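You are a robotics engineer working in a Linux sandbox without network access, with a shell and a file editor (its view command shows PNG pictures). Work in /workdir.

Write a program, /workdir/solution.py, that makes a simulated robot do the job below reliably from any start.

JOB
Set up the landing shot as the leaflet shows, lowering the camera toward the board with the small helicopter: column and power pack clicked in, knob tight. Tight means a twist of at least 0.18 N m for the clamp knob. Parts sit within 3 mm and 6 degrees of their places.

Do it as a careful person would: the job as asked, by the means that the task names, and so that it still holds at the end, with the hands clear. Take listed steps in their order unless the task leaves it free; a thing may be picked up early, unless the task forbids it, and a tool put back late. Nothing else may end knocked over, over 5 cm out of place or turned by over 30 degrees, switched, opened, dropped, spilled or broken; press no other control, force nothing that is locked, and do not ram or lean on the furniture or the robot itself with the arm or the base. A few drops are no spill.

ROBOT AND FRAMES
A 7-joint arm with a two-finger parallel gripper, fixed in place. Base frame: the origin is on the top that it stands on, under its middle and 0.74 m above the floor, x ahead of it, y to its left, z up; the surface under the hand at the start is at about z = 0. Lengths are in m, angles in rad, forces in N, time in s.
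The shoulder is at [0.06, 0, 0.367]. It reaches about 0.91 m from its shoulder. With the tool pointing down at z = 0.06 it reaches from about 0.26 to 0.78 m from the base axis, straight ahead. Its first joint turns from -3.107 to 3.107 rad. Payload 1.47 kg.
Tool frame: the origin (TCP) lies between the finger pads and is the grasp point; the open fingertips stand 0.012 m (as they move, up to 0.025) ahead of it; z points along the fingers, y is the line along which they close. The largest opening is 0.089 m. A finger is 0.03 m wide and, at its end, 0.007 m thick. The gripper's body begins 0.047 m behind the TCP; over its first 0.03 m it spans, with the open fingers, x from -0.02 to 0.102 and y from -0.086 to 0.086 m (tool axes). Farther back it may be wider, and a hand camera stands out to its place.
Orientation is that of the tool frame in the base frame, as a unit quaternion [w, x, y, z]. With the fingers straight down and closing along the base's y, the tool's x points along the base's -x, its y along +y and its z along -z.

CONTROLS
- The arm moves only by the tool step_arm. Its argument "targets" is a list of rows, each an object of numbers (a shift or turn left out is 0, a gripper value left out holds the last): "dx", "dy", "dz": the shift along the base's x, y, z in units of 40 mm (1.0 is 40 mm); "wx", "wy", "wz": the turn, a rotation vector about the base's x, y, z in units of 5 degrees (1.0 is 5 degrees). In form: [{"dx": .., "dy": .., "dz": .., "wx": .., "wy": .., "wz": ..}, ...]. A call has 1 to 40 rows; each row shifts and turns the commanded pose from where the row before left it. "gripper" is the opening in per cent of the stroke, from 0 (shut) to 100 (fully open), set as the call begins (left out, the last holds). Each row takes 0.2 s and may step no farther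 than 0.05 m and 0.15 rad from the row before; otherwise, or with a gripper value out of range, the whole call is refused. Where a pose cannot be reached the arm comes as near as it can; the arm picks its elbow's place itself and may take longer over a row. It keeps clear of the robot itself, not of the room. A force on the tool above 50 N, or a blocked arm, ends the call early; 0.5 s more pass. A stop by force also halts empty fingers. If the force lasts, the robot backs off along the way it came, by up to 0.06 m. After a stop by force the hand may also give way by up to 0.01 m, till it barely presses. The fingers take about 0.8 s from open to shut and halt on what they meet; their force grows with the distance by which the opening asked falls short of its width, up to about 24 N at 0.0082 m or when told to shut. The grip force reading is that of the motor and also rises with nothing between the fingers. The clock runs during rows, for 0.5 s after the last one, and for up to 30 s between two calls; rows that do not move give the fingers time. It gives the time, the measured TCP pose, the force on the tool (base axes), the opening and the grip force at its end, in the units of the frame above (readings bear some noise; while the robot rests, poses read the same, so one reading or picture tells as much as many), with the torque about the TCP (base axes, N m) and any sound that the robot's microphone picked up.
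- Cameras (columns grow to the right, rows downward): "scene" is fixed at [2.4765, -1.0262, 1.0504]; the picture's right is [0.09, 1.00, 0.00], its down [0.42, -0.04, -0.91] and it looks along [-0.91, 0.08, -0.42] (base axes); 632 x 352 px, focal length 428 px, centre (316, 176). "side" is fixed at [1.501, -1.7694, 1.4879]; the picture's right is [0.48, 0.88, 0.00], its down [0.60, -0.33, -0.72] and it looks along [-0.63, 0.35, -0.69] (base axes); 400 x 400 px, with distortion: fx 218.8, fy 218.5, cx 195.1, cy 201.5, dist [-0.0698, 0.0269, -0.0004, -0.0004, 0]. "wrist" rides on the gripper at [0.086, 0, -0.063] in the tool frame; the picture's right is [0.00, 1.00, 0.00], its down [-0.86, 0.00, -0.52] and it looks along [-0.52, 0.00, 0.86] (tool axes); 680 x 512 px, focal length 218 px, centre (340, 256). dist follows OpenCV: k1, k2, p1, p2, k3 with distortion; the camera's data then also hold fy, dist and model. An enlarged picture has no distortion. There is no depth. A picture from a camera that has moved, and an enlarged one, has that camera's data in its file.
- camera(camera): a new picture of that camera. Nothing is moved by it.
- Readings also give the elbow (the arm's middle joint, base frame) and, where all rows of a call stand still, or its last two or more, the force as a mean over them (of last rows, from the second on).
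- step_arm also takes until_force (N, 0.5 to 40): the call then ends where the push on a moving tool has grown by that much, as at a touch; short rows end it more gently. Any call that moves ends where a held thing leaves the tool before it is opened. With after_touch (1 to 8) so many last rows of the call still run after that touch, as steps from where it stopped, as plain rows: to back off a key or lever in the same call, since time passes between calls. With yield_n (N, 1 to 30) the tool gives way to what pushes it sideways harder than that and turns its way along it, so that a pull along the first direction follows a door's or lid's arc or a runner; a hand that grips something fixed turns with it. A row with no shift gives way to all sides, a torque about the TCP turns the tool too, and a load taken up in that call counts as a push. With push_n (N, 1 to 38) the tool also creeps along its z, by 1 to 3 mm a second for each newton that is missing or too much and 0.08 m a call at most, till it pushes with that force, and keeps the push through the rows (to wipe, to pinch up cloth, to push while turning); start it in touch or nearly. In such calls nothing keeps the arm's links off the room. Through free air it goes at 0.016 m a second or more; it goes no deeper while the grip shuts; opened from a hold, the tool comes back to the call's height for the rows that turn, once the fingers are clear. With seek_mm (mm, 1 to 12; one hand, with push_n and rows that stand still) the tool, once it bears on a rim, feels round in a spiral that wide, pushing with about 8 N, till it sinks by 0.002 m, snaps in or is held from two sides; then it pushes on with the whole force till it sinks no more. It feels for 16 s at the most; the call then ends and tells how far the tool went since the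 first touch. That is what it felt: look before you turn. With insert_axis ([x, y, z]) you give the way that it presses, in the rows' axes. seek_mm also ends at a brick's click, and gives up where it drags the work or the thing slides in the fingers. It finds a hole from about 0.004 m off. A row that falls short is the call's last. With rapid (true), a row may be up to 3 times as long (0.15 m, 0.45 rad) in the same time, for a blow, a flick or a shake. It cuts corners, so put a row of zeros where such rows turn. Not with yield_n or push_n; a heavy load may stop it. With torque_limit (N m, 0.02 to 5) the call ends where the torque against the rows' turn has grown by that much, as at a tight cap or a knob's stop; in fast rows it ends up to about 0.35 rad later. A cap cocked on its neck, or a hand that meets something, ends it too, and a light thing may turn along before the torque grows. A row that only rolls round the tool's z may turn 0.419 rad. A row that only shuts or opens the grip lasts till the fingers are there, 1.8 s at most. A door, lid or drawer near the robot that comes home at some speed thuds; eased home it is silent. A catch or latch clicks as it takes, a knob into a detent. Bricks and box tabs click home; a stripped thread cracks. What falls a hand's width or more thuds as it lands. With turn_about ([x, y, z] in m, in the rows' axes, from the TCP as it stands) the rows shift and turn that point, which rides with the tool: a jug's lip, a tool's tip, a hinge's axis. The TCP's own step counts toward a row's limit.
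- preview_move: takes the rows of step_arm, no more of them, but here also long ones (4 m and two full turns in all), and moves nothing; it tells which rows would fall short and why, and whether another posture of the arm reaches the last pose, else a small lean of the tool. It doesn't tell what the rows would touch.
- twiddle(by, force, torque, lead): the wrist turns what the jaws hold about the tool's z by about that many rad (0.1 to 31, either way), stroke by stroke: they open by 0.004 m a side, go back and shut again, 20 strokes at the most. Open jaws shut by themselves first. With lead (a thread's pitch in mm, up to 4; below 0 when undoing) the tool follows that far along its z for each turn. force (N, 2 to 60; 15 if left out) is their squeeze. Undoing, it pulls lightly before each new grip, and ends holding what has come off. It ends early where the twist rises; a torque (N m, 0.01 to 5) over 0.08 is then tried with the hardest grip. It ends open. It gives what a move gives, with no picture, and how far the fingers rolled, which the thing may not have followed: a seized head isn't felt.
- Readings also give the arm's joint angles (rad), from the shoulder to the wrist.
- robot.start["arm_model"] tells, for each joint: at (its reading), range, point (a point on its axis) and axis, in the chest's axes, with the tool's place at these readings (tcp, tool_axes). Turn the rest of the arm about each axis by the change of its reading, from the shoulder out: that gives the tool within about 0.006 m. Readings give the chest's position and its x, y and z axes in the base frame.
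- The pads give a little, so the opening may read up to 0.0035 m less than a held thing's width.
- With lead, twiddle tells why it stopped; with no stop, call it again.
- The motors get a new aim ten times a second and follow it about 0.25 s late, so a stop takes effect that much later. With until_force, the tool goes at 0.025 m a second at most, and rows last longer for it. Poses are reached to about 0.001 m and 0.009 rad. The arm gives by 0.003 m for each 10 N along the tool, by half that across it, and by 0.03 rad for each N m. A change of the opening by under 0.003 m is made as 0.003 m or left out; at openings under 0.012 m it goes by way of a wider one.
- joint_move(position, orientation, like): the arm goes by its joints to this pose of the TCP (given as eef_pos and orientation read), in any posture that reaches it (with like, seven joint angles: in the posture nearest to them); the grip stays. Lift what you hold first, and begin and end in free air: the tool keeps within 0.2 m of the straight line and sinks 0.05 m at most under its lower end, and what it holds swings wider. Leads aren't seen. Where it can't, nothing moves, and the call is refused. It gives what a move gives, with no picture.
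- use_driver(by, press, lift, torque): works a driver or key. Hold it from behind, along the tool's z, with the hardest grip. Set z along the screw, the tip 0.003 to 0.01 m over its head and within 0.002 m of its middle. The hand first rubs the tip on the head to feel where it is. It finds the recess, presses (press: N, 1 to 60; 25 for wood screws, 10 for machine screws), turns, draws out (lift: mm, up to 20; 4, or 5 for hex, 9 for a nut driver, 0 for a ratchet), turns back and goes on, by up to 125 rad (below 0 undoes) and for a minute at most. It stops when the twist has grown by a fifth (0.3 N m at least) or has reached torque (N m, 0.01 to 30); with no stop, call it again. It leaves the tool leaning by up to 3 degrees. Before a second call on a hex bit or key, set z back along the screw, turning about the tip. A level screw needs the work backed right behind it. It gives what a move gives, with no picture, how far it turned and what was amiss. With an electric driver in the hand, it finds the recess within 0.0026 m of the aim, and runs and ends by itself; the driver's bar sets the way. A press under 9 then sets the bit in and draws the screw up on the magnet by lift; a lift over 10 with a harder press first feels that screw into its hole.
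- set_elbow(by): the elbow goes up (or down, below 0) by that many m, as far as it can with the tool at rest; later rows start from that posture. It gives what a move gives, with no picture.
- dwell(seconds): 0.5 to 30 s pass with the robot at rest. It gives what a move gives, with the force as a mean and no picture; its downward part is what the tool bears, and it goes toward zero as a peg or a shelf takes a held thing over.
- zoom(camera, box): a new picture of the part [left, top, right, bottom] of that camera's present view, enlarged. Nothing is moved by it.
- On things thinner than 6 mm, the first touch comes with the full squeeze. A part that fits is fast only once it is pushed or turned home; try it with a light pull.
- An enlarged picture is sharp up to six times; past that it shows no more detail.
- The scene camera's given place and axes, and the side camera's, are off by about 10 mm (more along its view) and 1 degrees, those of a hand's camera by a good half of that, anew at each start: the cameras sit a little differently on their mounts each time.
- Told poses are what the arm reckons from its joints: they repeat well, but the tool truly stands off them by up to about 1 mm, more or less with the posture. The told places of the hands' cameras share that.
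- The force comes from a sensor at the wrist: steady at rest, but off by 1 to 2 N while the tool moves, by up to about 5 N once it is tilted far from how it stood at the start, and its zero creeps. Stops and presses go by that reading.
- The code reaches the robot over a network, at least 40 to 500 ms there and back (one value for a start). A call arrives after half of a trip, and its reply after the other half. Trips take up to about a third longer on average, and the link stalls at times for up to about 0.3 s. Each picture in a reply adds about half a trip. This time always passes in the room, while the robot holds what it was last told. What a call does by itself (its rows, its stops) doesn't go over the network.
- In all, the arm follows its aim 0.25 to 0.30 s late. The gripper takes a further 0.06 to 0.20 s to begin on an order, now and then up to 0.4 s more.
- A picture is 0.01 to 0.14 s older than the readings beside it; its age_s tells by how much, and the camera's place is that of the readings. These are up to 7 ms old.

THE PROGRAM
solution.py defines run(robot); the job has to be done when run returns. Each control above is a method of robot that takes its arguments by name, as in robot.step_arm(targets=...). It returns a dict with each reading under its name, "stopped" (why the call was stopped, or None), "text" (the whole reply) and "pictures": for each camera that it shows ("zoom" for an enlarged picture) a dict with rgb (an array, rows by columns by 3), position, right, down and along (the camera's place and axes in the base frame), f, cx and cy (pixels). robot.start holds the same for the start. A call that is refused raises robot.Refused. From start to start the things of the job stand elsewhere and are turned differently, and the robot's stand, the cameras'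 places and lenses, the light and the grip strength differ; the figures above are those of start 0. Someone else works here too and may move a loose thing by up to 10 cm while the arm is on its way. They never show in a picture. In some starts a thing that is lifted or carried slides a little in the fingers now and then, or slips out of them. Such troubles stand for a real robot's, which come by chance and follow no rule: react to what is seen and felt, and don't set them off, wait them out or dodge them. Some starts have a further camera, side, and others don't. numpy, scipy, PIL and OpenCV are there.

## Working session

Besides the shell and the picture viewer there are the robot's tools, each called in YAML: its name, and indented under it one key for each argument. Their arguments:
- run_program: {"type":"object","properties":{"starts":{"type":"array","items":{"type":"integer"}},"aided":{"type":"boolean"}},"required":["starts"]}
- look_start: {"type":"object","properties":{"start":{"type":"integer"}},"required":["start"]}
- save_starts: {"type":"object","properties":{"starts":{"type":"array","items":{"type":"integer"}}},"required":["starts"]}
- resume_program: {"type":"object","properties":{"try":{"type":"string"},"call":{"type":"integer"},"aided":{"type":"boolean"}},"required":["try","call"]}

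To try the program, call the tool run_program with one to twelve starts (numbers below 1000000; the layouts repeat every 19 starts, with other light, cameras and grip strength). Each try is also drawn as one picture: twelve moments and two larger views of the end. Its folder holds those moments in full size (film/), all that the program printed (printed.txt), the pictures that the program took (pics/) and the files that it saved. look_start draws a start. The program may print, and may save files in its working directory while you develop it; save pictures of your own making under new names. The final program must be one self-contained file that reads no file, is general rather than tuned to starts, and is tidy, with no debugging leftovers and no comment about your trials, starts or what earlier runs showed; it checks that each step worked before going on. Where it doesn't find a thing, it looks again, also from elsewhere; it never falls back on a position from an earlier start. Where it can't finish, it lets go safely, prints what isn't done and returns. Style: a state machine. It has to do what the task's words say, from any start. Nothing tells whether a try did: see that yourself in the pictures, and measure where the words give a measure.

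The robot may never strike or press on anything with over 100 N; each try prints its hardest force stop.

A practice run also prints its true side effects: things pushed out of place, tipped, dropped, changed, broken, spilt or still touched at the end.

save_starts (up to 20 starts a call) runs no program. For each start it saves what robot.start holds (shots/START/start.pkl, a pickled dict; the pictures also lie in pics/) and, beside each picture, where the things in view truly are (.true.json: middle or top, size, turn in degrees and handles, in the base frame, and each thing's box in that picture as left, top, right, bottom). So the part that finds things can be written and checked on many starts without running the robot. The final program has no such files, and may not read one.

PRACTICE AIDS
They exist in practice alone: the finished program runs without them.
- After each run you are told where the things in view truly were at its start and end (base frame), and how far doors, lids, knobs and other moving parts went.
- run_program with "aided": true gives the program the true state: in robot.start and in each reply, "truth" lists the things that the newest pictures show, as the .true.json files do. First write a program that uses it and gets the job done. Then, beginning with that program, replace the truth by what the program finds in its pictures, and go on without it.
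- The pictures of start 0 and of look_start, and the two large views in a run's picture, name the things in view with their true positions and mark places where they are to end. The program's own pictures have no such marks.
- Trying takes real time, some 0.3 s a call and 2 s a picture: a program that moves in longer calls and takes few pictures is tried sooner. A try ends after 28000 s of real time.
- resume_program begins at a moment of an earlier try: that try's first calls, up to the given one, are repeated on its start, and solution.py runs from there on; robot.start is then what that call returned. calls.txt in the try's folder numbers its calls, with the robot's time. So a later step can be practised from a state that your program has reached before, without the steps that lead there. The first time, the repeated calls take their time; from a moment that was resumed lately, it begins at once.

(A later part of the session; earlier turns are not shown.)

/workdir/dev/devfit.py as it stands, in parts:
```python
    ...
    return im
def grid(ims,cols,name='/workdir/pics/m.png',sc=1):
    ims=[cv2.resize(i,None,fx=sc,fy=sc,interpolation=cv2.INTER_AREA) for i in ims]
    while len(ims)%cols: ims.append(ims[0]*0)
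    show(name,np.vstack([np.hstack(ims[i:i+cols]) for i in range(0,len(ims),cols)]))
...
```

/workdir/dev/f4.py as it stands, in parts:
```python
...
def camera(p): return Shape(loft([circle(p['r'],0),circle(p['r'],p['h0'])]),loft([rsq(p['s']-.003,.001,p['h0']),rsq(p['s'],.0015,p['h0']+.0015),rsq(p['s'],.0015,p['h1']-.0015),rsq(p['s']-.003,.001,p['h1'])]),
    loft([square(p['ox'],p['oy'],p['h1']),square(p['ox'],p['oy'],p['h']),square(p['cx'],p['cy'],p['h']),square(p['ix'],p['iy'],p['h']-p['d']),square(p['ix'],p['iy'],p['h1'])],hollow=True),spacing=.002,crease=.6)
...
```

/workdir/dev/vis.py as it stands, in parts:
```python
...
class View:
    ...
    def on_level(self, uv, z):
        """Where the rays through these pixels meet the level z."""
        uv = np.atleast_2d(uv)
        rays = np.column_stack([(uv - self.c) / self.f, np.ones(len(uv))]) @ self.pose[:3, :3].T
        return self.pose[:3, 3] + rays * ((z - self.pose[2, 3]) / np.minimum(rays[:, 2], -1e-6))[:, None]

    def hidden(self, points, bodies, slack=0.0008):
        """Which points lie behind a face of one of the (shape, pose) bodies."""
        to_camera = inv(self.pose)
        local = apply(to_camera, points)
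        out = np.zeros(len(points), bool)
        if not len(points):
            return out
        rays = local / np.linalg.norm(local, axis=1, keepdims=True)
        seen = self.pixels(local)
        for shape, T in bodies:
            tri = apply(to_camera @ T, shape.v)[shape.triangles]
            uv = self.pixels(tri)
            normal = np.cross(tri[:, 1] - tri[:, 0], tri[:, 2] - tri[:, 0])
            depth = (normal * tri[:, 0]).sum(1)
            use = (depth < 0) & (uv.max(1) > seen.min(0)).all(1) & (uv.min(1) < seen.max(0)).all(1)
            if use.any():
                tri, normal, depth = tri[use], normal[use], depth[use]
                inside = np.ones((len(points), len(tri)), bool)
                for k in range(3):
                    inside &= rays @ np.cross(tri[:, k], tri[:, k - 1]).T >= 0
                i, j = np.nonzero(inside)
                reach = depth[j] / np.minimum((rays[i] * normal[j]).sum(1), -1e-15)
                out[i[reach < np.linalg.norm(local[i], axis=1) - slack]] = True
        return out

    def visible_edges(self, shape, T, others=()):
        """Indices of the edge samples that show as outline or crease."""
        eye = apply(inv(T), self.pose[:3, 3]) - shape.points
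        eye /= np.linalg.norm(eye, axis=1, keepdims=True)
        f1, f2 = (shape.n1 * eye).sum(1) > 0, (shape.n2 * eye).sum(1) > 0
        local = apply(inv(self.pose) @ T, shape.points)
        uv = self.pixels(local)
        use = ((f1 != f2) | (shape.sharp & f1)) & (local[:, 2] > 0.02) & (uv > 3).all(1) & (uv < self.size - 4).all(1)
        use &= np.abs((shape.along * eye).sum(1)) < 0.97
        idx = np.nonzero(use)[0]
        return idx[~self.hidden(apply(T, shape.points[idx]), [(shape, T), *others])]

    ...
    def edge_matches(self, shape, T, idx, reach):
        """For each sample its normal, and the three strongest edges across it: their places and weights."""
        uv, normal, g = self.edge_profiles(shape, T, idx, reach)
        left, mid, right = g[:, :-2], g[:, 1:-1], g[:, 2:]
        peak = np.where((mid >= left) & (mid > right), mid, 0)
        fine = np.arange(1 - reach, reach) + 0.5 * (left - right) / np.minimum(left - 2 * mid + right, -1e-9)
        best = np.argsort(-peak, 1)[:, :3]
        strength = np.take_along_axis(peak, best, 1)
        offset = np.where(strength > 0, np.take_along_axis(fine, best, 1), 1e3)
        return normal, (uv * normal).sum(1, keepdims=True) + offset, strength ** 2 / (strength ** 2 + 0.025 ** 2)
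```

```bash
mkdir -p /workdir/src; cd /workdir; cat > src/00_head.py <<'EOF'
"""Build the landing shot rig with the hand camera and the wrist force sensor.

The board calibrates the camera. Each part is found by fitting its model to the pictures, picked
with a grasp that is clear both where it lies and where it goes (or turned on the table first),
measured in the hand, seated by feel and checked. The states are the methods of Job.
"""
import itertools

import cv2
import numpy as np
from scipy.optimize import least_squares
from scipy.spatial import ConvexHull
from scipy.spatial.transform import Rotation as Rot

UP = np.array([0., 0., 1.])


class Trouble(Exception):
    """A step did not go as planned."""


# ------------------------------------------------------------------ frames
def frame(R=None, p=(0, 0, 0)):
    T = np.eye(4)
    T[:3, 3] = p
    if R is not None:
        T[:3, :3] = R
    return T


def turn(*w):
    return Rot.from_rotvec(w).as_matrix()


def shift(x, y, z):
    return frame(None, (x, y, z))


def flat(x, y, yaw, z=0.):
    return frame(turn(0, 0, yaw), (x, y, z))


def twist(x):
    return frame(turn(*x[3:6]), x[:3])


def inv(T):
    return frame(T[:3, :3].T, -T[:3, :3].T @ T[:3, 3])


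def apply(T, points):
    """Points carried by one pose, or by each of a stack of poses."""
    points = np.asarray(points)
    moved = points @ np.swapaxes(T[..., :3, :3], -1, -2)
    return moved + (T[..., None, :3, 3] if points.ndim > 1 else T[..., :3, 3])


def rotation_between(A, B):
    return Rot.from_matrix(B[:3, :3] @ A[:3, :3].T).as_rotvec()


def yaw_of(T):
    return np.arctan2(T[1, 0] - T[0, 1], T[0, 0] + T[1, 1])


def norm(v, axis=-1):
    return np.linalg.norm(v, axis=axis)


def unit(v):
    return v / (norm(v)[..., None] + 1e-15)

EOF
cat > src/10_shapes.py <<'EOF'

# ------------------------------------------------------------------ meshes
def square(sx, sy, z, x=0., y=0.):
    return np.array([[x + a * sx / 2, y + b * sy / 2, z] for a, b in ((1, 1), (-1, 1), (-1, -1), (1, -1))])


def octagon(side, cut, z):
    """A square with its corners cut off."""
    corner = np.array([[side / 2, side / 2 - cut, z], [side / 2 - cut, side / 2, z]])
    return np.vstack([corner @ turn(0, 0, k * np.pi / 2).T for k in range(4)])


def circle(r, z, x=0., y=0., n=32):
    a = np.arange(n) * 2 * np.pi / n
    return np.column_stack([x + r * np.cos(a), y + r * np.sin(a), np.full(n, z)])


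def loft(rings, hollow=False):
    """A solid through rings that rise along its outside; hollow joins the last ring to the first."""
    n, m = len(rings[0]), len(rings)
    faces = []
    for k in range(m if hollow else m - 1):
        a, b = k * n, (k + 1) % m * n
        faces += [[a + i, a + (i + 1) % n, b + (i + 1) % n, b + i] for i in range(n)]
    if not hollow:
        faces += [list(range(n))[::-1], list(range((m - 1) * n, m * n))]
    return np.vstack(rings), faces


def block(sx, sy, z0, z1, x=0., y=0.):
    return loft([square(sx, sy, z0, x, y), square(sx, sy, z1, x, y)])


def post(r, z0, z1, x=0., y=0., n=32):
    return loft([circle(r, z0, x, y, n), circle(r, z1, x, y, n)])


def tube(profile, x=0., y=0.):
    return loft([circle(r, z, x, y) for r, z in profile], hollow=True)


def rod(a, b, r):
    a, b = np.array(a), np.array(b)
    ring = circle(r, 0, n=8) @ Rot.align_vectors([b - a], [UP])[0].as_matrix().T
    return loft([a + ring, b + ring])


def lump(points):
    hull = ConvexHull(points)
    faces = [list(f if np.cross(*(points[f[1:]] - points[f[0]])) @ n[:3] > 0 else f[::-1])
             for f, n in zip(hull.simplices, hull.equations)]
    return points, faces


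def in_mm(solid):
    return solid[0] / 1000, solid[1]


class Shape:
    """A mesh, given in mm, with sample points along the edges that can show in a picture."""

    def __init__(self, *solids, spacing=2., crease=0.6):
        self.pieces, triangles, edges, first = [], [], {}, 0
        for v, faces in solids:
            for face in faces:
                c = v[face] - v[face].mean(0)
                normal = unit(np.cross(c, np.roll(c, -1, 0)).sum(0))
                f = [first + i for i in face]
                triangles += [[f[0], f[i], f[i + 1]] for i in range(1, len(f) - 1)]
                for a, b in zip(f, f[1:] + f[:1]):
                    edges.setdefault((min(a, b), max(a, b)), []).append(normal)
            self.pieces.append(slice(first, first + len(v)))
            first += len(v)
        self.v, self.triangles = np.vstack([v for v, _ in solids]) / 1000, np.array(triangles)
        rows = []
        for (a, b), normals in edges.items():
            if normals[0] @ normals[-1] < 0.99999:
                along = self.v[b] - self.v[a]
                n = max(1, round(1000 * norm(along) / spacing))
                rows += [[self.v[a] + (i + 0.5) / n * along, unit(along), normals[0], normals[-1]] for i in range(n)]
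        self.points, self.along, self.n1, self.n2 = np.array(rows).transpose(1, 0, 2)
        self.sharp = (self.n1 * self.n2).sum(1) < np.cos(crease)
        self.middle = (self.v.min(0) + self.v.max(0)) / 2
        self.radius = norm(self.v - self.middle).max()


def box(sx, sy, z0, z1, x=0., y=0., rounded=False):
    """A box, given in mm, for keeping clear: its pose, its half sizes and whether it is a cylinder."""
    return shift(x / 1000, y / 1000, (z0 + z1) / 2000), np.array([sx, sy, z1 - z0]) / 2000, rounded


def drum(r, z0, z1, x=0., y=0.):
    return box(2 * r, 2 * r, z0, z1, x, y, rounded=True)


# ------------------------------------------------------- the fixed scenery
FLOOR, SOCKET_TOP = 19.5, 59.
SOCKET, LANDING_RING, BLACK_CRATER, WHITE_CRATER = (0, 75), (0, -30), (-87, -45), (87, 10)
CRATER = [(40.1, FLOOR), (34.6, 24.3), (32, 24.3), (28, FLOOR)]
BOARD = Shape(
    loft([square(280, 230, 0), square(280, 230, 23.9), square(260, 210, 23.9), square(260, 210, FLOOR)]),
    loft([square(s, s, z, *SOCKET) for s, z in
          ((48.2, FLOOR), (48.2, SOCKET_TOP), (41.2, SOCKET_TOP), (36.5, SOCKET_TOP - 2.3), (36.5, FLOOR))], True),
    tube([(44.2, FLOOR), (44.2, 25.1), (41.5, 25.1), (38.6, FLOOR)], *LANDING_RING),
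    tube(CRATER, *BLACK_CRATER), tube(CRATER, *WHITE_CRATER), spacing=6.)
BOARD_BOXES = [box(280, 230, 0, 24.5), box(330, 26, 0, 8)]
SOCKET_BOXES = [box(48.2, 48.2, 0, SOCKET_TOP, *SOCKET)]

LEAFLET_LEAN = frame(turn(-0.47, 0, 0), (0, -0.0965, 0))
LEAFLET = Shape((apply(frame(LEAFLET_LEAN[:3, :3], 1000 * LEAFLET_LEAN[:3, 3]), block(420, 1, 0, 297)[0]),
                 block(420, 1, 0, 297)[1]), spacing=8.)
LEAFLET_BOXES = [(LEAFLET_LEAN @ shift(0, 0.02, 0.149), np.array([0.215, 0.025, 0.153]), False),
                 box(430, 100, 0, 150, 0, 55), box(4000, 1000, 0, 2000, 0, 620)]

STAND = Shape(block(288, 360, 68, 100, -8, 42), post(68, 100, 450, 60, 0, 12), post(115, 0, 68, 0, 0, 12), spacing=50.)
STAND_BOXES = [box(288, 360, 66, 101, -8, 42), drum(115, 0, 70), drum(66, 100, 290, 60, 0),
               drum(110, 290, 430, 60, 0), drum(55, 100, 1300, -120, 175)]


# ---------------------------------------------------------------- the hand
STROKE = 0.0888
CAMERA_IN_TOOL = frame(np.column_stack([(0, 1, 0), unit(np.array([-0.856, 0, -0.517])),
                                        unit(np.array([-0.517, 0, 0.856]))]), (0.086, 0, -0.063))


def fingertip(width):
    """How far the fingertips stand ahead of the TCP at this opening."""
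    return np.sqrt(0.055 ** 2 - (width / 2 - 0.009) ** 2) - 0.0297


def hand_spheres(width):
    """Rows of x, y, z and radius in the tool frame; the radii include the margin that is kept."""
    half, tip = width / 2, fingertip(width)
    finger = [(x, half + y, tip - z, 0.001) for x in (-0.014, -0.007, 0, 0.007, 0.014) for y in (0.001, 0.006)
              for z in (0.001, 0.007, 0.014, 0.024, 0.035) if z < 0.002 or abs(x) > 0.01]
    finger += [(x, half + 0.009, tip - z, 0.006) for x in (-0.005, 0.005) for z in (0.014, 0.024, 0.034)]
    finger += [(0, half + y, tip - z, 0.013) for y, z in ((0.010, 0.044), (0.022, 0.056), (0.031, 0.068))]
    finger += [(0, half / 2 + 0.038, -0.075, 0.013)]
    body = [(x, y, -0.055, 0.009) for x in (-0.015, 0, 0.015) for y in (-0.043, -0.028, -0.014, 0, 0.014, 0.028, 0.043)]
    body += [(0, y, z, r) for y in (-0.022, 0.022) for z, r in ((-0.085, 0.036), (-0.12, 0.043))]
    body += [(0, 0, -0.16, 0.058), (0, 0, -0.2, 0.052), (0, 0, -0.24, 0.052),
             (0.083, 0, -0.068, 0.029), (0.055, 0, -0.088, 0.016), (-0.05, 0, -0.093, 0.030)]
    return np.vstack([finger, np.array(finger) * [1, -1, 1, 1], body])


def hand_shape(width):
    """What of the hand can hide things from its camera."""
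    half, tip = 500 * width, 1000 * fingertip(width)
    solids = [block(48, 104, -150, -44)]
    for side in (-1, 1):
        solids += [block(33, 9, tip - 38, tip + 1, 0, side * (half + 3.5)),
                   block(24, 10, tip - 38, tip - 6, 0, side * (half + 11)),
                   lump(np.array([(x, side * y, z) for x in (-14, 14) for y, z in
                                  ((half, tip - 36), (half + 18, tip - 34), (half + 44, tip - 66), (45, -90),
                                   (12, -72))]))]
    return Shape(*solids, spacing=100.)

EOF
cat > src/30_vision.py <<'EOF'

# ------------------------------------------------------------------ vision
class View:
    """One picture of the hand camera, with the pose of the tool and of the camera in the tool."""

    def __init__(self, picture, tool, mount, width):
        self.rgb, self.f, self.c = picture['rgb'], picture['f'], np.array([picture['cx'], picture['cy']]) - 0.5
        self.tool, self.pose, self.width = tool, tool @ mount, width
        self.size = np.array(self.rgb.shape[1::-1])
        self.smooth = cv2.GaussianBlur(np.log(self.rgb.astype(np.float32) + 25), (0, 0), 0.9)
        self.hand = (hand_shape(width), tool)

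    def pixels(self, local):
        return self.f * local[..., :2] / np.maximum(local[..., 2:], 1e-3) + self.c

    def project(self, points):
        return self.pixels(apply(inv(self.pose), points))

    def contains(self, uv, border=3):
        return ((uv > border) & (uv < self.size - 1 - border)).all(-1)

    def pixel_size(self, point):
        return apply(inv(self.pose), point)[2] / self.f

    def on_level(self, uv, z):
        """Where the rays through these pixels meet the level z."""
        uv = np.atleast_2d(uv)
        rays = np.column_stack([(uv - self.c) / self.f, np.ones(len(uv))]) @ self.pose[:3, :3].T
        return self.pose[:3, 3] + rays * ((z - self.pose[2, 3]) / np.minimum(rays[:, 2], -1e-6))[:, None]

    def outline(self, bodies, grow=0):
        """The pixels that the (shape, pose) bodies cover, each of their pieces taken as convex."""
        mask = np.zeros(self.rgb.shape[:2], np.uint8)
        for shape, T in bodies:
            local = apply(inv(self.pose) @ T, shape.v)
            for piece in shape.pieces:
                front, back = local[piece][local[piece, 2] >= 0.01], local[piece][local[piece, 2] < 0.01]
                if len(front):
                    share = (front[:, None, 2:] - 0.01) / (front[:, None, 2:] - back[:, 2:])
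                    cuts = (front[:, None] + share * (back - front[:, None])).reshape(-1, 3)
                    uv = np.clip(self.pixels(np.vstack([front, cuts])), -30000, 30000)
                    cv2.fillConvexPoly(mask, cv2.convexHull(np.round(uv).astype(np.int32)), 1)
        return cv2.dilate(mask, np.ones((2 * grow + 1,) * 2, np.uint8)) > 0

    def hidden(self, points, bodies):
        """Which points lie behind a face of one of the (shape, pose) bodies."""
        out = np.zeros(len(points), bool)
        if not len(points):
            return out
        to_camera = inv(self.pose)
        local = apply(to_camera, points)
        rays, seen = unit(local), self.pixels(local)
        for shape, T in bodies:
            tri = apply(to_camera @ T, shape.v)[shape.triangles]
            uv = self.pixels(tri)
            normal = np.cross(tri[:, 1] - tri[:, 0], tri[:, 2] - tri[:, 0])
            depth = (normal * tri[:, 0]).sum(1)
            use = (depth < 0) & (uv.max(1) > seen.min(0)).all(1) & (uv.min(1) < seen.max(0)).all(1)
            if use.any():
                tri, normal, depth = tri[use], normal[use], depth[use]
                inside = np.ones((len(points), len(tri)), bool)
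                for k in range(3):
                    inside &= rays @ np.cross(tri[:, k], tri[:, k - 1]).T >= 0
                i, j = np.nonzero(inside)
                reach = depth[j] / np.minimum((rays[i] * normal[j]).sum(1), -1e-15)
                out[i[reach < norm(local[i]) - 0.0008]] = True
        return out

    def visible_edges(self, shape, T, others=()):
        """Indices of the edge samples that show as outline or crease."""
        eye = unit(apply(inv(T), self.pose[:3, 3]) - shape.points)
        f1, f2 = (shape.n1 * eye).sum(1) > 0, (shape.n2 * eye).sum(1) > 0
        local = apply(inv(self.pose) @ T, shape.points)
        use = ((f1 != f2) | (shape.sharp & f1)) & (local[:, 2] > 0.02) & self.contains(self.pixels(local))
        idx = np.nonzero(use & (np.abs((shape.along * eye).sum(1)) < 0.97))[0]
        return idx[~self.hidden(apply(T, shape.points[idx]), [(shape, T), self.hand, *others])]

    def edge_matches(self, shape, T, idx, reach):
        """For each sample its normal, and the three strongest edges across it: their places and weights."""
        uv = self.project(apply(T, shape.points[idx]))
        tangent = unit(self.project(apply(T, shape.points[idx] + 1e-4 * shape.along[idx])) - uv)
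        normal = tangent[:, ::-1] * [1, -1]
        colour = 0
        for side in (-2, 0, 2):
            grid = (uv + side * tangent)[:, None] + np.arange(-reach - 1, reach + 2)[:, None] * normal[:, None]
            colour = colour + cv2.remap(self.smooth, grid.astype(np.float32), None, cv2.INTER_LINEAR,
                                        borderMode=cv2.BORDER_REPLICATE)
        change = (colour[:, 2:] - colour[:, :-2]) / 6
        grey = change.mean(2, keepdims=True)
        g = np.sqrt(grey[..., 0] ** 2 + 3 * ((change - grey) ** 2).mean(2))
        left, mid, right = g[:, :-2], g[:, 1:-1], g[:, 2:]
        peak = np.where((mid >= left) & (mid > right), mid, 0)
        fine = np.arange(1 - reach, reach) + 0.5 * (left - right) / np.minimum(left - 2 * mid + right, -1e-9)
        best = np.argsort(-peak, 1)[:, :3]
        strength = np.take_along_axis(peak, best, 1)
        offset = np.where(strength > 0, np.take_along_axis(fine, best, 1), 1e3)
        return normal, (uv * normal).sum(1, keepdims=True) + offset, strength ** 2 / (strength ** 2 + 0.025 ** 2)


def fit(shape, guess, views, sigma, slack, others=(), pivot=None, blur=0.00015):
    """Move a shape from its guessed pose onto the edges in the views.

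    sigma is the prior spread of the three shifts and turns about the pivot frame (by default the
    shape's middle, with the base's axes), slack how far off an edge may be at first and blur how
    true the shape is. Gives the pose and the share of the shape's edges that were found.
    """
    if pivot is None:
        pivot = shift(*apply(guess, shape.middle))
    rest, x, sigma = inv(pivot) @ guess, np.zeros(6), np.maximum(sigma, 1e-6)
    support, T = 0., guess
    sizes = [max(view.pixel_size(apply(guess, shape.middle)), 1e-5) for view in views]
    for stage in np.geomspace(slack, min(slack, 4 * blur), 5):
        J, D, W, S = [], [], [], []
        nudged = np.array([pivot @ twist(x + step) @ rest for step in np.vstack([np.zeros(6), 1e-5 * np.eye(6)])])
        for view, size in zip(views, sizes):
            idx = view.visible_edges(shape, T, others)
            if len(idx):
                reach = int(np.clip(stage / size, 4, 60))
                normal, places, weights = view.edge_matches(shape, T, idx, reach)
                across = (view.project(apply(nudged, shape.points[idx])) * normal).sum(2)
                J.append((across[1:] - across[0]).T / 1e-5)
                D.append(places - across[0][:, None])
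                W.append(weights)
                S.append(np.tile([reach / 2, max(0.8, reach / 6, blur / size)], (len(idx), 1)))
        if sum(map(len, J)) < 12:
            return guess, 0.
        J, D, W, S = map(np.vstack, (J, D, W, S))
        step = np.zeros(6)
        for mix in np.linspace(0, 1, 8):
            spread = S[:, :1] ** (1 - mix) * S[:, 1:] ** mix
            d = D - (J @ step)[:, None]
            near = W * np.exp(-0.5 * (d / spread) ** 2)
            w = near / (near.sum(1, keepdims=True) + 0.1) * W / (3 * S[:, 1:]) ** 2
            H = J.T @ (J * w.sum(1, keepdims=True)) + np.diag(sigma ** -2.)
            step += np.linalg.solve(H, J.T @ (w * d).sum(1) - (x + step) / sigma ** 2)
        x += step
        T = pivot @ twist(x) @ rest
        support = (W * np.exp(-0.25 * (d / spread) ** 2)).max(1).mean()
    return T, float(support)


def on_table(spread, yaw_spread):
    """The prior of a thing that can slide and turn, but not rise or tilt."""
    return np.array([spread, spread, 0.0003, 0.001, 0.001, yaw_spread])


class Colours:
    """The pixels of a view sorted by colour, judged against the green of the table."""

    def __init__(self, view):
        log = np.log(cv2.GaussianBlur(view.rgb.astype(np.float32), (0, 0), 0.8) + 6)
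        red, blue, light = log[..., 0] - log[..., 1], log[..., 2] - log[..., 1], log[..., 1]
        green = (red < -0.17) & (red > -0.7) & (blue < 0) & (blue > -0.45) & (light > 4.2)
        if green.mean() > 0.01:
            table = [np.median(channel[green]) for channel in (red, blue, light)]
        else:
            table = [-0.37, -0.18, 5.0]
        red, blue, light = red - table[0], blue - table[1], light - table[2]
        self.red, self.blue, self.light = red, blue, light
        self.table = (np.abs(red) < 0.14) & (np.abs(blue) < 0.12) & (light > -0.95)
        self.sand = (red > 0.65) & (blue < -0.25)


def find_board(view):
    """The middle of the largest sand-coloured patch within reach, and the board's pose if it shows whole."""
    sand = cv2.morphologyEx(Colours(view).sand.astype(np.uint8), cv2.MORPH_OPEN, np.ones((3, 3), np.uint8))
    count, labels, stats, _ = cv2.connectedComponentsWithStats(sand)
    for label in 1 + np.argsort(-stats[1:, cv2.CC_STAT_AREA])[:3]:
        spots = view.on_level(np.argwhere(labels == label)[:, ::-1], FLOOR / 1000)[:, :2]
        (x, y), (a, b), angle = cv2.minAreaRect(spots.astype(np.float32))
        if np.hypot(x, y) < 1 and 0.1 < min(a, b) and max(a, b) < 0.4:
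            yaw = np.radians(angle) + (a < b) * np.pi / 2
            fits = [fit(BOARD, flat(x, y, yaw + half), [view], np.array([0.02] * 3 + [0.02, 0.02, 0.1]), 0.02)
                    for half in (0, np.pi)]
            pose, support = max(fits, key=lambda found: found[1])
            whole = support > 0.55 and min(a, b) > 0.18
            return np.array([x, y, 0.]), flat(*pose[:2, 3], yaw_of(pose)) if whole else None
    return None, None


def calibrate(views, seen, board):
    """The camera's pose in the tool and the board's pose, from the board as seen in several views."""
    corners = BOARD.v[:16]
    wanted = [apply(inv(view.pose) @ T, corners) for view, T in zip(views, seen)]

    def poses(x):
        return CAMERA_IN_TOOL @ twist(x[:6]), board @ flat(x[6], x[7], x[8], x[9])

    def misses(x):
        mount, T = poses(x)
        gaps = [apply(inv(view.tool @ mount) @ T, corners) - want for view, want in zip(views, wanted)]
        return np.r_[np.ravel(gaps), 0.02 * x[:6], x[9]]

    best = least_squares(misses, np.zeros(10), loss='soft_l1', f_scale=0.001, x_scale=0.01)
    return *poses(best.x), np.sqrt(np.mean(best.fun ** 2))

EOF
cat > src/50_motion.py <<'EOF'

# -------------------------------------------------------------- kinematics
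class Kinematics:
    """Forward and inverse kinematics for many poses at once, from the robot's own arm model."""

    def __init__(self, start):
        model, chest = start['arm_model'], np.array(start['chest position'])
        self.at = np.array(model['at'])
        self.lo, self.hi = np.array(model['range']).T
        self.point, self.axis = np.array(model['point']) + chest, unit(np.array(model['axis']))
        self.tool = frame(Rot.from_matrix(np.array(model['tool_axes']).T).as_matrix(), model['tcp'] + chest)
        self.cross = np.cross(np.eye(3), self.axis[:, None])
        self.bends = np.linspace(3.1, 0.42, 60)
        span = self.forward(np.outer(self.bends, np.eye(7)[3]))[1][:, 4] - self.point[1]
        self.spans, self.leans = norm(span), np.arctan2(span[:, 0], span[:, 2])

    def forward(self, q):
        """Tool poses, points on the joints' axes and those axes for rows of joint angles."""
        d = np.atleast_2d(q) - self.at
        R, t = np.broadcast_to(np.eye(3), (len(d), 3, 3)), np.zeros((len(d), 3))
        points, axes = np.empty((2, len(d), 7, 3))
        sin, versine = np.sin(d)[..., None, None], 1 - np.cos(d)[..., None, None]
        for j, K in enumerate(self.cross):
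            points[:, j], axes[:, j] = R @ self.point[j] + t, R @ self.axis[j]
            R = R @ (np.eye(3) + sin[:, j] * K + versine[:, j] * (K @ K))
            t = points[:, j] - R @ self.point[j]
        T = np.tile(np.eye(4), (len(d), 1, 1))
        T[:, :3, :3], T[:, :3, 3] = R, t
        return T @ self.tool, points, axes

    def inverse(self, goals, q, rounds=20, margin=0.06):
        """Damped least squares from the seeds q; gives the angles and which rows reached their goal."""
        lo, hi = self.lo + margin, self.hi - margin
        q = np.clip(np.atleast_2d(q), lo, hi)
        goals, live = np.broadcast_to(goals, (len(q), 4, 4)), np.arange(len(q))
        for _ in range(rounds):
            T, points, axes = self.forward(q[live])
            spin = Rot.from_matrix(goals[live, :3, :3] @ T[:, :3, :3].transpose(0, 2, 1)).as_rotvec()
            miss = np.hstack([goals[live, :3, 3] - T[:, :3, 3], 0.3 * spin])
            J = np.concatenate([np.cross(axes, T[:, None, :3, 3] - points), 0.3 * axes], 2).transpose(0, 2, 1)
            off = norm(miss) > 2e-4
            live, miss, J = live[off], miss[off], J[off]
            if not len(live):
                break
            size = norm(miss)[:, None]
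            miss, damping = miss * np.minimum(1, 0.12 / size), (1e-5 + 0.02 * np.minimum(size, 0.1))[..., None]
            for _ in range(2):
                Jt = J.transpose(0, 2, 1)
                dq = (Jt @ np.linalg.solve(J @ Jt + damping * np.eye(6), miss[..., None]))[..., 0]
                J = J * ~(((q[live] <= lo) & (dq < 0)) | ((q[live] >= hi) & (dq > 0)))[:, None]
            q[live] = np.clip(q[live] + dq, lo, hi)
        return q, ~np.isin(np.arange(len(q)), live)

    def seeds(self, goals):
        """For each goal, rough postures with the elbow up or to a side and the wrist either way."""
        out = []
        span = apply(goals, (0, 0, -0.247)) - self.point[1]
        reach = np.hypot(span[:, 0], span[:, 1])
        span[:, :2] *= (1 - 0.04 / np.maximum(reach, 0.08))[:, None]
        for swing in (0, 0.7, -0.7):
            q = np.zeros((len(goals), 7))
            q[:, 2], q[:, 3] = swing, np.interp(norm(span), self.spans, self.bends)
            q[:, 1] = np.arctan2(norm(span[:, :2]), span[:, 2]) - np.interp(norm(span), self.spans, self.leans)
            wrist = self.forward(q)[1][:, 4] - self.point[1]
            q[:, 0] = np.arctan2(span[:, 1], span[:, 0]) - np.arctan2(wrist[:, 1], wrist[:, 0])
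            M = self.forward(q)[0][:, :3, :3].transpose(0, 2, 1) @ goals[:, :3, :3]
            for way in (1, -1):
                q[:, 4] = np.arctan2(-way * M[:, 1, 2], -way * M[:, 0, 2])
                q[:, 5] = way * np.arccos(np.clip(M[:, 2, 2], -1, 1))
                q[:, 6] = np.arctan2(-way * M[:, 2, 1], way * M[:, 2, 0])
                out.append(q.copy())
        return np.stack(out, 1)

    def strain(self, q):
        """How awkward postures are: near the joints' ends, stretched out or with the elbow swung aside."""
        room = np.minimum(q - self.lo, self.hi - q)
        return ((np.maximum(0, 1 - room / 0.45) ** 2).sum(-1) + np.maximum(0, 1.1 - q[..., 3])
                + 0.15 * np.abs(q[..., 2]) + 0.05 * np.abs(q[..., 4]) + 0.3 * (q[..., 5] < 0.25))


# ---------------------------------------------------------------- planning
def clearance(spheres, boxes):
    """The least gap between each set of spheres (..., n, 4) and the boxes or the table."""
    points, radii = spheres[..., :3].reshape(-1, 3), spheres[..., 3].ravel()
    gap = points[:, 2] - radii
    for T, half, rounded in boxes:
        local = np.abs((points - T[:3, 3]) @ T[:3, :3])
        near = np.nonzero((local[:, 0] < half[0] + 0.14) & (local[:, 1] < half[1] + 0.14)
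                          & (local[:, 2] < half[2] + 0.14))[0]
        out = local[near] - half
        if rounded:
            out = np.column_stack([norm(local[near, :2]) - half[0], out[:, 2]])
        gap[near] = np.minimum(gap[near], norm(np.maximum(out, 0)) + np.minimum(out.max(1), 0) - radii[near])
    return gap.reshape(spheres.shape[:-1]).min(-1)


def placed(T, boxes):
    return [(T @ pose, half, rounded) for pose, half, rounded in boxes]


def carried(T, spheres):
    """Spheres (n, 4) carried by one pose or by each of a stack of poses."""
    centres = apply(T, spheres[:, :3])
    return np.concatenate([centres, np.broadcast_to(spheres[:, 3:], centres.shape[:-1] + (1,))], -1)


class Planner:
    """Finds clear postures and clear ways between them."""

    def __init__(self, start):
        self.kin = Kinematics(start)
        self.random = np.random.default_rng(0)

    def gaps(self, q, boxes, load=None):
        """For rows of joint angles, the least gap of the arm's links and of the spheres riding on the tool."""
        T, points, axes = self.kin.forward(q)
        shoulder, elbow, wrist, flange = points[:, 1], points[:, 3], points[:, 4], T[:, :3, 3] - 0.247 * T[:, :3, 2]
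        links = [(wrist - s * axes[:, 4], r) for s, r in ((0, 0.062), (0.07, 0.068), (0.15, 0.066), (0.23, 0.066))]
        links += [(wrist + s * axes[:, 5], 0.052) for s in (-0.04, 0.04)]
        links += [((wrist + flange) / 2, 0.056), (elbow, 0.1), (elbow / 2 + (wrist - 0.23 * axes[:, 4]) / 2, 0.075)]
        spheres = np.stack([np.column_stack([centre, np.full(len(T), r)]) for centre, r in links], 1)
        gap = clearance(spheres, boxes + STAND_BOXES)
        if load is not None:
            spheres = carried(T, load)
            gap = np.minimum(gap, clearance(spheres, boxes + STAND_BOXES))
            for share in (0.3, 0.65, 1):
                upper_arm = shoulder + share * (elbow - shoulder)
                gap = np.minimum(gap, (norm(spheres[..., :3] - upper_arm[:, None]) - spheres[..., 3]).min(1) - 0.085)
        return gap

    def postures(self, tracks, boxes, near=None):
        """For each track of tool poses (n, k, 4, 4), the best posture at its first pose from which the
        arm follows all of it with its links clear, and that posture's cost (infinite without one)."""
        seeds = self.kin.seeds(tracks[:, -1])
        if near is not None:
            seeds = np.concatenate([seeds, np.broadcast_to(near, (len(seeds), 1, 7))], 1)
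        n, m = seeds.shape[:2]
        q, cost, live = seeds.reshape(-1, 7), np.zeros(n * m), np.arange(n * m)
        for k in reversed(range(tracks.shape[1])):
            if len(live):
                new, good = self.kin.inverse(tracks[live // m, k], q[live])
                if k < tracks.shape[1] - 1:
                    good &= np.abs(new - q[live]).max(1) < 0.9
                gap = self.gaps(new, boxes)
                cost[live] = np.maximum(cost[live], self.kin.strain(new) + np.maximum(0, 1 - gap / 0.04))
                q[live] = new
                live = live[good & (gap > 0.005)]
        if near is not None:
            cost += 0.04 * np.abs(q - near).sum(1)
        cost = np.where(np.isin(np.arange(n * m), live), cost, np.inf).reshape(n, m)
        best = cost.argmin(1)
        return q.reshape(n, m, 7)[np.arange(n), best], cost.min(1)

    def route(self, start, goal, boxes, load, margin=0.035):
        """Joint waypoints from start to goal that keep a margin, which narrows only close to the two ends."""
        ends = np.array([start, goal])
        room = np.minimum(self.gaps(ends, boxes, load) - 0.003, margin)
        weights = np.array([1, 1, 0.7, 0.7, 0.4, 0.4, 0.2])

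        def clear(q):
            away = norm((q[:, None] - ends) * weights)
            return self.gaps(q, boxes, load) > np.minimum((room + 0.06 * away).min(1), margin)

        def joined(a, b):
            steps = int(norm((b - a) * weights) / 0.025) + 2
            return clear(np.linspace(a, b, steps)).all()

        if joined(start, goal):
            return [goal]
        trees = [[(start, None)], [(goal, None)]]
        raised = [self.raised(q, height) for height in (0.08, 0.16, 0.26) for q in ends]
        for attempt in range(600):
            aim = raised.pop(0) if raised else self.detour(start, goal, attempt)
            if not clear(aim[None])[0]:
                continue
            links = []
            for tree in trees:
                nearest = sorted(tree, key=lambda node: norm((node[0] - aim) * weights))[:2]
                parent = next((node for node in nearest if joined(node[0], aim)), None)
                if parent is not None:
                    tree.append((aim, parent))
                    links.append(parent)
            if len(links) == 2:
                way = self.ancestry(links[0])[::-1] + [aim] + self.ancestry(links[1])
                short = [0]
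                while short[-1] < len(way) - 1:
                    here = short[-1]
                    short.append(next((k for k in range(len(way) - 1, here + 1, -1) if joined(way[here], way[k])),
                                      here + 1))
                return [way[k] for k in short[1:]]
        raise Trouble('no clear way for the arm')

    def raised(self, q, height):
        return self.kin.inverse(shift(0, 0, height) @ self.kin.forward(q)[0][0], q)[0][0]

    def detour(self, start, goal, attempt):
        q = start + self.random.uniform(-0.1, 1.1) * (goal - start)
        q = q + self.random.normal(size=7) * min(0.15 + 0.01 * attempt, 0.8)
        return self.raised(q, self.random.uniform(0, 0.25))

    @staticmethod
    def ancestry(node):
        return [node[0]] + (Planner.ancestry(node[1]) if node[1] is not None else [])


# --------------------------------------------------------------- the robot
class Arm:
    """The robot's controls in terms of poses, and its latest readings."""

    def __init__(self, robot):
        self.robot, self.mount, self.heard = robot, CAMERA_IN_TOOL, ''
        self.focal = robot.start['pictures']['wrist']['f']
        self.read(robot.start)

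    def read(self, reply):
        w, x, y, z = reply['orientation']
        self.pose = frame(Rot.from_quat([x, y, z, w]).as_matrix(), reply['eef_pos'])
        self.q, self.width = np.array(reply['joint angles']), reply['width']
        self.force = np.array(reply.get('mean force', reply['contact_force']))
        self.stopped, self.text = reply['stopped'], reply['text']
        return reply

    def call(self, control, **arguments):
        try:
            return getattr(self.robot, control)(**arguments)
        except self.robot.Refused as refusal:
            raise Trouble(f'{control} was refused: {refusal}')

    @staticmethod
    def rows(move, spin, step):
        count = int(max(1, np.ceil(norm(move) / step), np.ceil(norm(spin) / 0.1)))
        values = np.r_[np.array(move) / 0.04, np.array(spin) / np.radians(5)] / count
        return [dict(zip(('dx', 'dy', 'dz', 'wx', 'wy', 'wz'), map(float, values)))] * count

    def step(self, rows, **options):
        for first in range(0, len(rows), 40):
            self.read(self.call('step_arm', targets=rows[first:first + 40], **options))
            if self.stopped:
                break
        return not self.stopped

    def move_by(self, move, spin=(0, 0, 0), step=0.02, **options):
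        """A straight move; tells whether it ran to its end."""
        return self.step(self.rows(move, spin, step), **options)

    def move_to(self, T, step=0.02, **options):
        return self.move_by(T[:3, 3] - self.pose[:3, 3], rotation_between(self.pose, T), step, **options)

    def can_move_to(self, T):
        rows = self.rows(T[:3, 3] - self.pose[:3, 3], rotation_between(self.pose, T), 0.02)
        return 'fall short' not in self.call('preview_move', targets=rows[:40])['text']

    def swing_to(self, T, q):
        x, y, z, w = Rot.from_matrix(T[:3, :3]).as_quat().tolist()
        self.read(self.call('joint_move', position=T[:3, 3].tolist(), orientation=[w, x, y, z], like=q.tolist()))

    def set_opening(self, width):
        self.step([{}], gripper=float(np.clip(100 * width / STROKE, 0, 100)))

    def rest(self):
        """Stand still for a moment; gives the mean force."""
        self.step([{}] * 3)
        return self.force

    def look(self, points=None, border=0.008):
        """A picture of the hand camera; with points, enlarged to them and a border round them."""
        if points is not None:
            local = apply(inv(self.pose @ self.mount), points)
            depth = np.maximum(local[:, 2:], 0.02)
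            uv = self.focal * local[:, :2] / depth + (340, 256)
            low, high = (uv - self.focal * border / depth).min(0), (uv + self.focal * border / depth).max(0)
            half = max(57, *((high - low) / 2 * (1, 4 / 3))) * np.array([1, 0.753])
            if half[0] < 310:
                middle = np.clip((low + high) / 2, half, (680, 512) - half)
                reply = self.call('zoom', camera='wrist', box=np.r_[middle - half, middle + half].astype(int).tolist())
                return View(reply['pictures']['zoom'], self.pose, self.mount, self.width)
        return View(self.call('camera', camera='wrist')['pictures']['wrist'], self.pose, self.mount, self.width)

EOF
cat > dev/lib.py <<'EOF'
import glob as _g
for _f in sorted(_g.glob('/workdir/src/*.py')): exec(compile(open(_f).read(),_f,'exec'))
import pickle, json, glob, time, sys, os
np.set_printoptions(precision=4,suppress=True,linewidth=200)
def show(name,rgb): cv2.imwrite(name,np.ascontiguousarray(rgb[...,::-1]))
def draw(view, bodies, others=(), im=None, col=(255,0,255)):
    im=view.rgb.copy() if im is None else im
    for shape,T in bodies:
        idx=view.visible_edges(shape,T,[b for b in list(bodies)+list(others) if b[0] is not shape])
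        for u,v in view.project(apply(T,shape.points[idx])):
            cv2.circle(im,(int(u*16),int(v*16)),int(16*.8),col,-1,cv2.LINE_AA,4)
    return im
def label(im,s):
    im=np.ascontiguousarray(im); cv2.putText(im,str(s),(4,22),0,.7,(0,0,0),4); cv2.putText(im,str(s),(4,22),0,.7,(255,255,0),2); return im
def grid(ims,cols,sc=1,name='/workdir/pics/m.png'):
    ims=[cv2.resize(i,None,fx=sc,fy=sc,interpolation=cv2.INTER_AREA) for i in ims]
    while len(ims)%cols: ims.append(ims[0]*0)
    show(name,np.vstack([np.hstack(ims[i:i+cols]) for i in range(0,len(ims),cols)]))
def start_of(s): return pickle.load(open(f'/workdir/shots/{s}/start.pkl','rb'))
def truth_of(s):
    T={}
    for f in glob.glob(f'/workdir/shots/{s}/pics/*.true.json'):
        for t in json.load(open(f))['things']: T[t['name']]=t
    return T
class FakeRobot:
    def __init__(s,st): s.start=st
EOF
cat > dev/t1.py <<'EOF'
exec(open('dev/lib.py').read())
ims=[]
for s in range(19):
    st=start_of(s); a=Arm(FakeRobot(st)); v=View(st['pictures']['wrist'],a.pose,a.mount,a.width)
    t=time.time(); c,B=find_board(v); T=truth_of(s); L=T.get('camera rig leaflet')
    print(s,c,None if B is None else (B[:2,3],round(np.degrees(yaw_of(B)),1),'robot',inv(B)[:2,3], (apply(inv(B),L['centre']),round(L['yaw']-np.degrees(yaw_of(B)))) if L else ''),round(time.time()-t,2))
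P=Planner(st); K=P.kin
print(K.spans[[0,-1]], np.all(np.diff(K.spans)>0))
r=np.random.default_rng(0)
G=np.array([frame(turn(0,0,r.uniform(-3.14,3.14))@turn(0,r.uniform(-1,1),0)@np.diag([-1.,1,-1]),(r.uniform(.2,.8),r.uniform(-.3,.3),.03)) for i in range(300)])
t=time.time(); q,c=P.postures(np.stack([G@shift(0,0,-.07),G],1),[]); print(time.time()-t,np.isfinite(c).mean())
S=K.seeds(G); T=K.forward(S[:,0])[0]; print(np.abs(T[:,:3,:3]-G[:,:3,:3]).max(), np.median(norm(T[:,:3,3]-G[:,:3,3])))
ok=np.zeros(300,bool)
for i in range(25):
    q2,g=K.inverse(G,r.uniform(K.lo,K.hi,(300,7))*[.3,.5,.5,1,1,1,1],50); q3,g3=K.inverse(G@shift(0,0,-.07),q2); ok|=g&g3&(P.gaps(q2,[])>.005)&(P.gaps(q3,[])>.005)
print(ok.mean(), (ok&~np.isfinite(c)).sum())
EOF
python3 dev/t1.py
```

```text
0 [0.459  0.1793 0.    ] None 0.1
1 [0.3371 0.4264 0.    ] None 0.08
2 [ 0.4667 -0.2062  0.    ] (array([ 0.4644, -0.2012]), np.float64(-45.1), 'robot', array([-0.4702, -0.1872]), (array([0.0075, 0.2756, 0.133 ]), -1)) 0.09
3 [0.4159 0.2048 0.    ] (array([0.415 , 0.2007]), np.float64(0.1), 'robot', array([-0.4154, -0.1999]), '') 0.09
4 [0.4742 0.295  0.    ] (array([0.4755, 0.2956]), np.float64(0.1), 'robot', array([-0.476 , -0.2948]), (array([-0.0051,  0.2684,  0.133 ]), 0)) 0.09
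5 [ 0.4782 -0.1911  0.    ] (array([ 0.4789, -0.1918]), np.float64(-44.9), 'robot', array([-0.4745, -0.2025]), (array([-0.0045,  0.2609,  0.133 ]), 0)) 0.09
6 [0.4697 0.196  0.    ] (array([0.4693, 0.1952]), np.float64(0.3), 'robot', array([-0.4704, -0.1924]), '') 0.09
7 [0.4706 0.2913 0.    ] (array([0.4702, 0.2934]), np.float64(0.3), 'robot', array([-0.4717, -0.291 ]), (array([0.0012, 0.2706, 0.133 ]), 0)) 0.09
8 [0.5241 0.2454 0.    ] (array([0.524 , 0.2468]), np.float64(-0.1), 'robot', array([-0.5237, -0.2475]), '') 0.09
9 [0.5101 0.0989 0.    ] (array([0.5107, 0.0985]), np.float64(-134.8), 'robot', array([ 0.4297, -0.2931]), '') 0.09
10 [0.5255 0.1926 0.    ] (array([0.5245, 0.1922]), np.float64(-0.4), 'robot', array([-0.5233, -0.1954]), (array([-0.0232,  0.2716,  0.133 ]), 2)) 0.09
11 [ 0.4526 -0.3026  0.    ] (array([ 0.4452, -0.303 ]), np.float64(134.6), 'robot', array([0.5284, 0.1043]), (array([-0.0024,  0.2639,  0.133 ]), 0)) 0.09
12 [ 0.4873 -0.1465  0.    ] (array([ 0.485 , -0.1432]), np.float64(-179.6), 'robot', array([ 0.4841, -0.1463]), '') 0.09
13 [0.3687 0.304  0.    ] (array([0.3655, 0.3008]), np.float64(-0.1), 'robot', array([-0.3649, -0.3014]), (array([-0.0769,  0.2241,  0.133 ]), -3)) 0.08
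14 [0.4767 0.2404 0.    ] (array([0.4679, 0.2423]), np.float64(-0.6), 'robot', array([-0.4655, -0.2469]), (array([0.072 , 0.2184, 0.133 ]), 1)) 0.11
15 [0.4265 0.2872 0.    ] (array([0.4281, 0.292 ]), np.float64(0.8), 'robot', array([-0.4319, -0.2862]), '') 0.25
16 [0.4447 0.1694 0.    ] (array([0.445 , 0.1692]), np.float64(-134.5), 'robot', array([ 0.4328, -0.1984]), (array([-0.0055,  0.2668,  0.133 ]), -2)) 0.12
17 [0.4749 0.1943 0.    ] (array([0.4749, 0.1925]), np.float64(-0.2), 'robot', array([-0.4742, -0.1942]), '') 0.13
18 [0.4333 0.1864 0.    ] (array([0.4299, 0.1917]), np.float64(1.3), 'robot', array([-0.4341, -0.1818]), (array([0.0085, 0.2782, 0.133 ]), -1)) 0.25
[0.1514 0.6488] True
0.15731000900268555 0.85
0.00021733190496487533 0.05761097791758399
0.85 0
```

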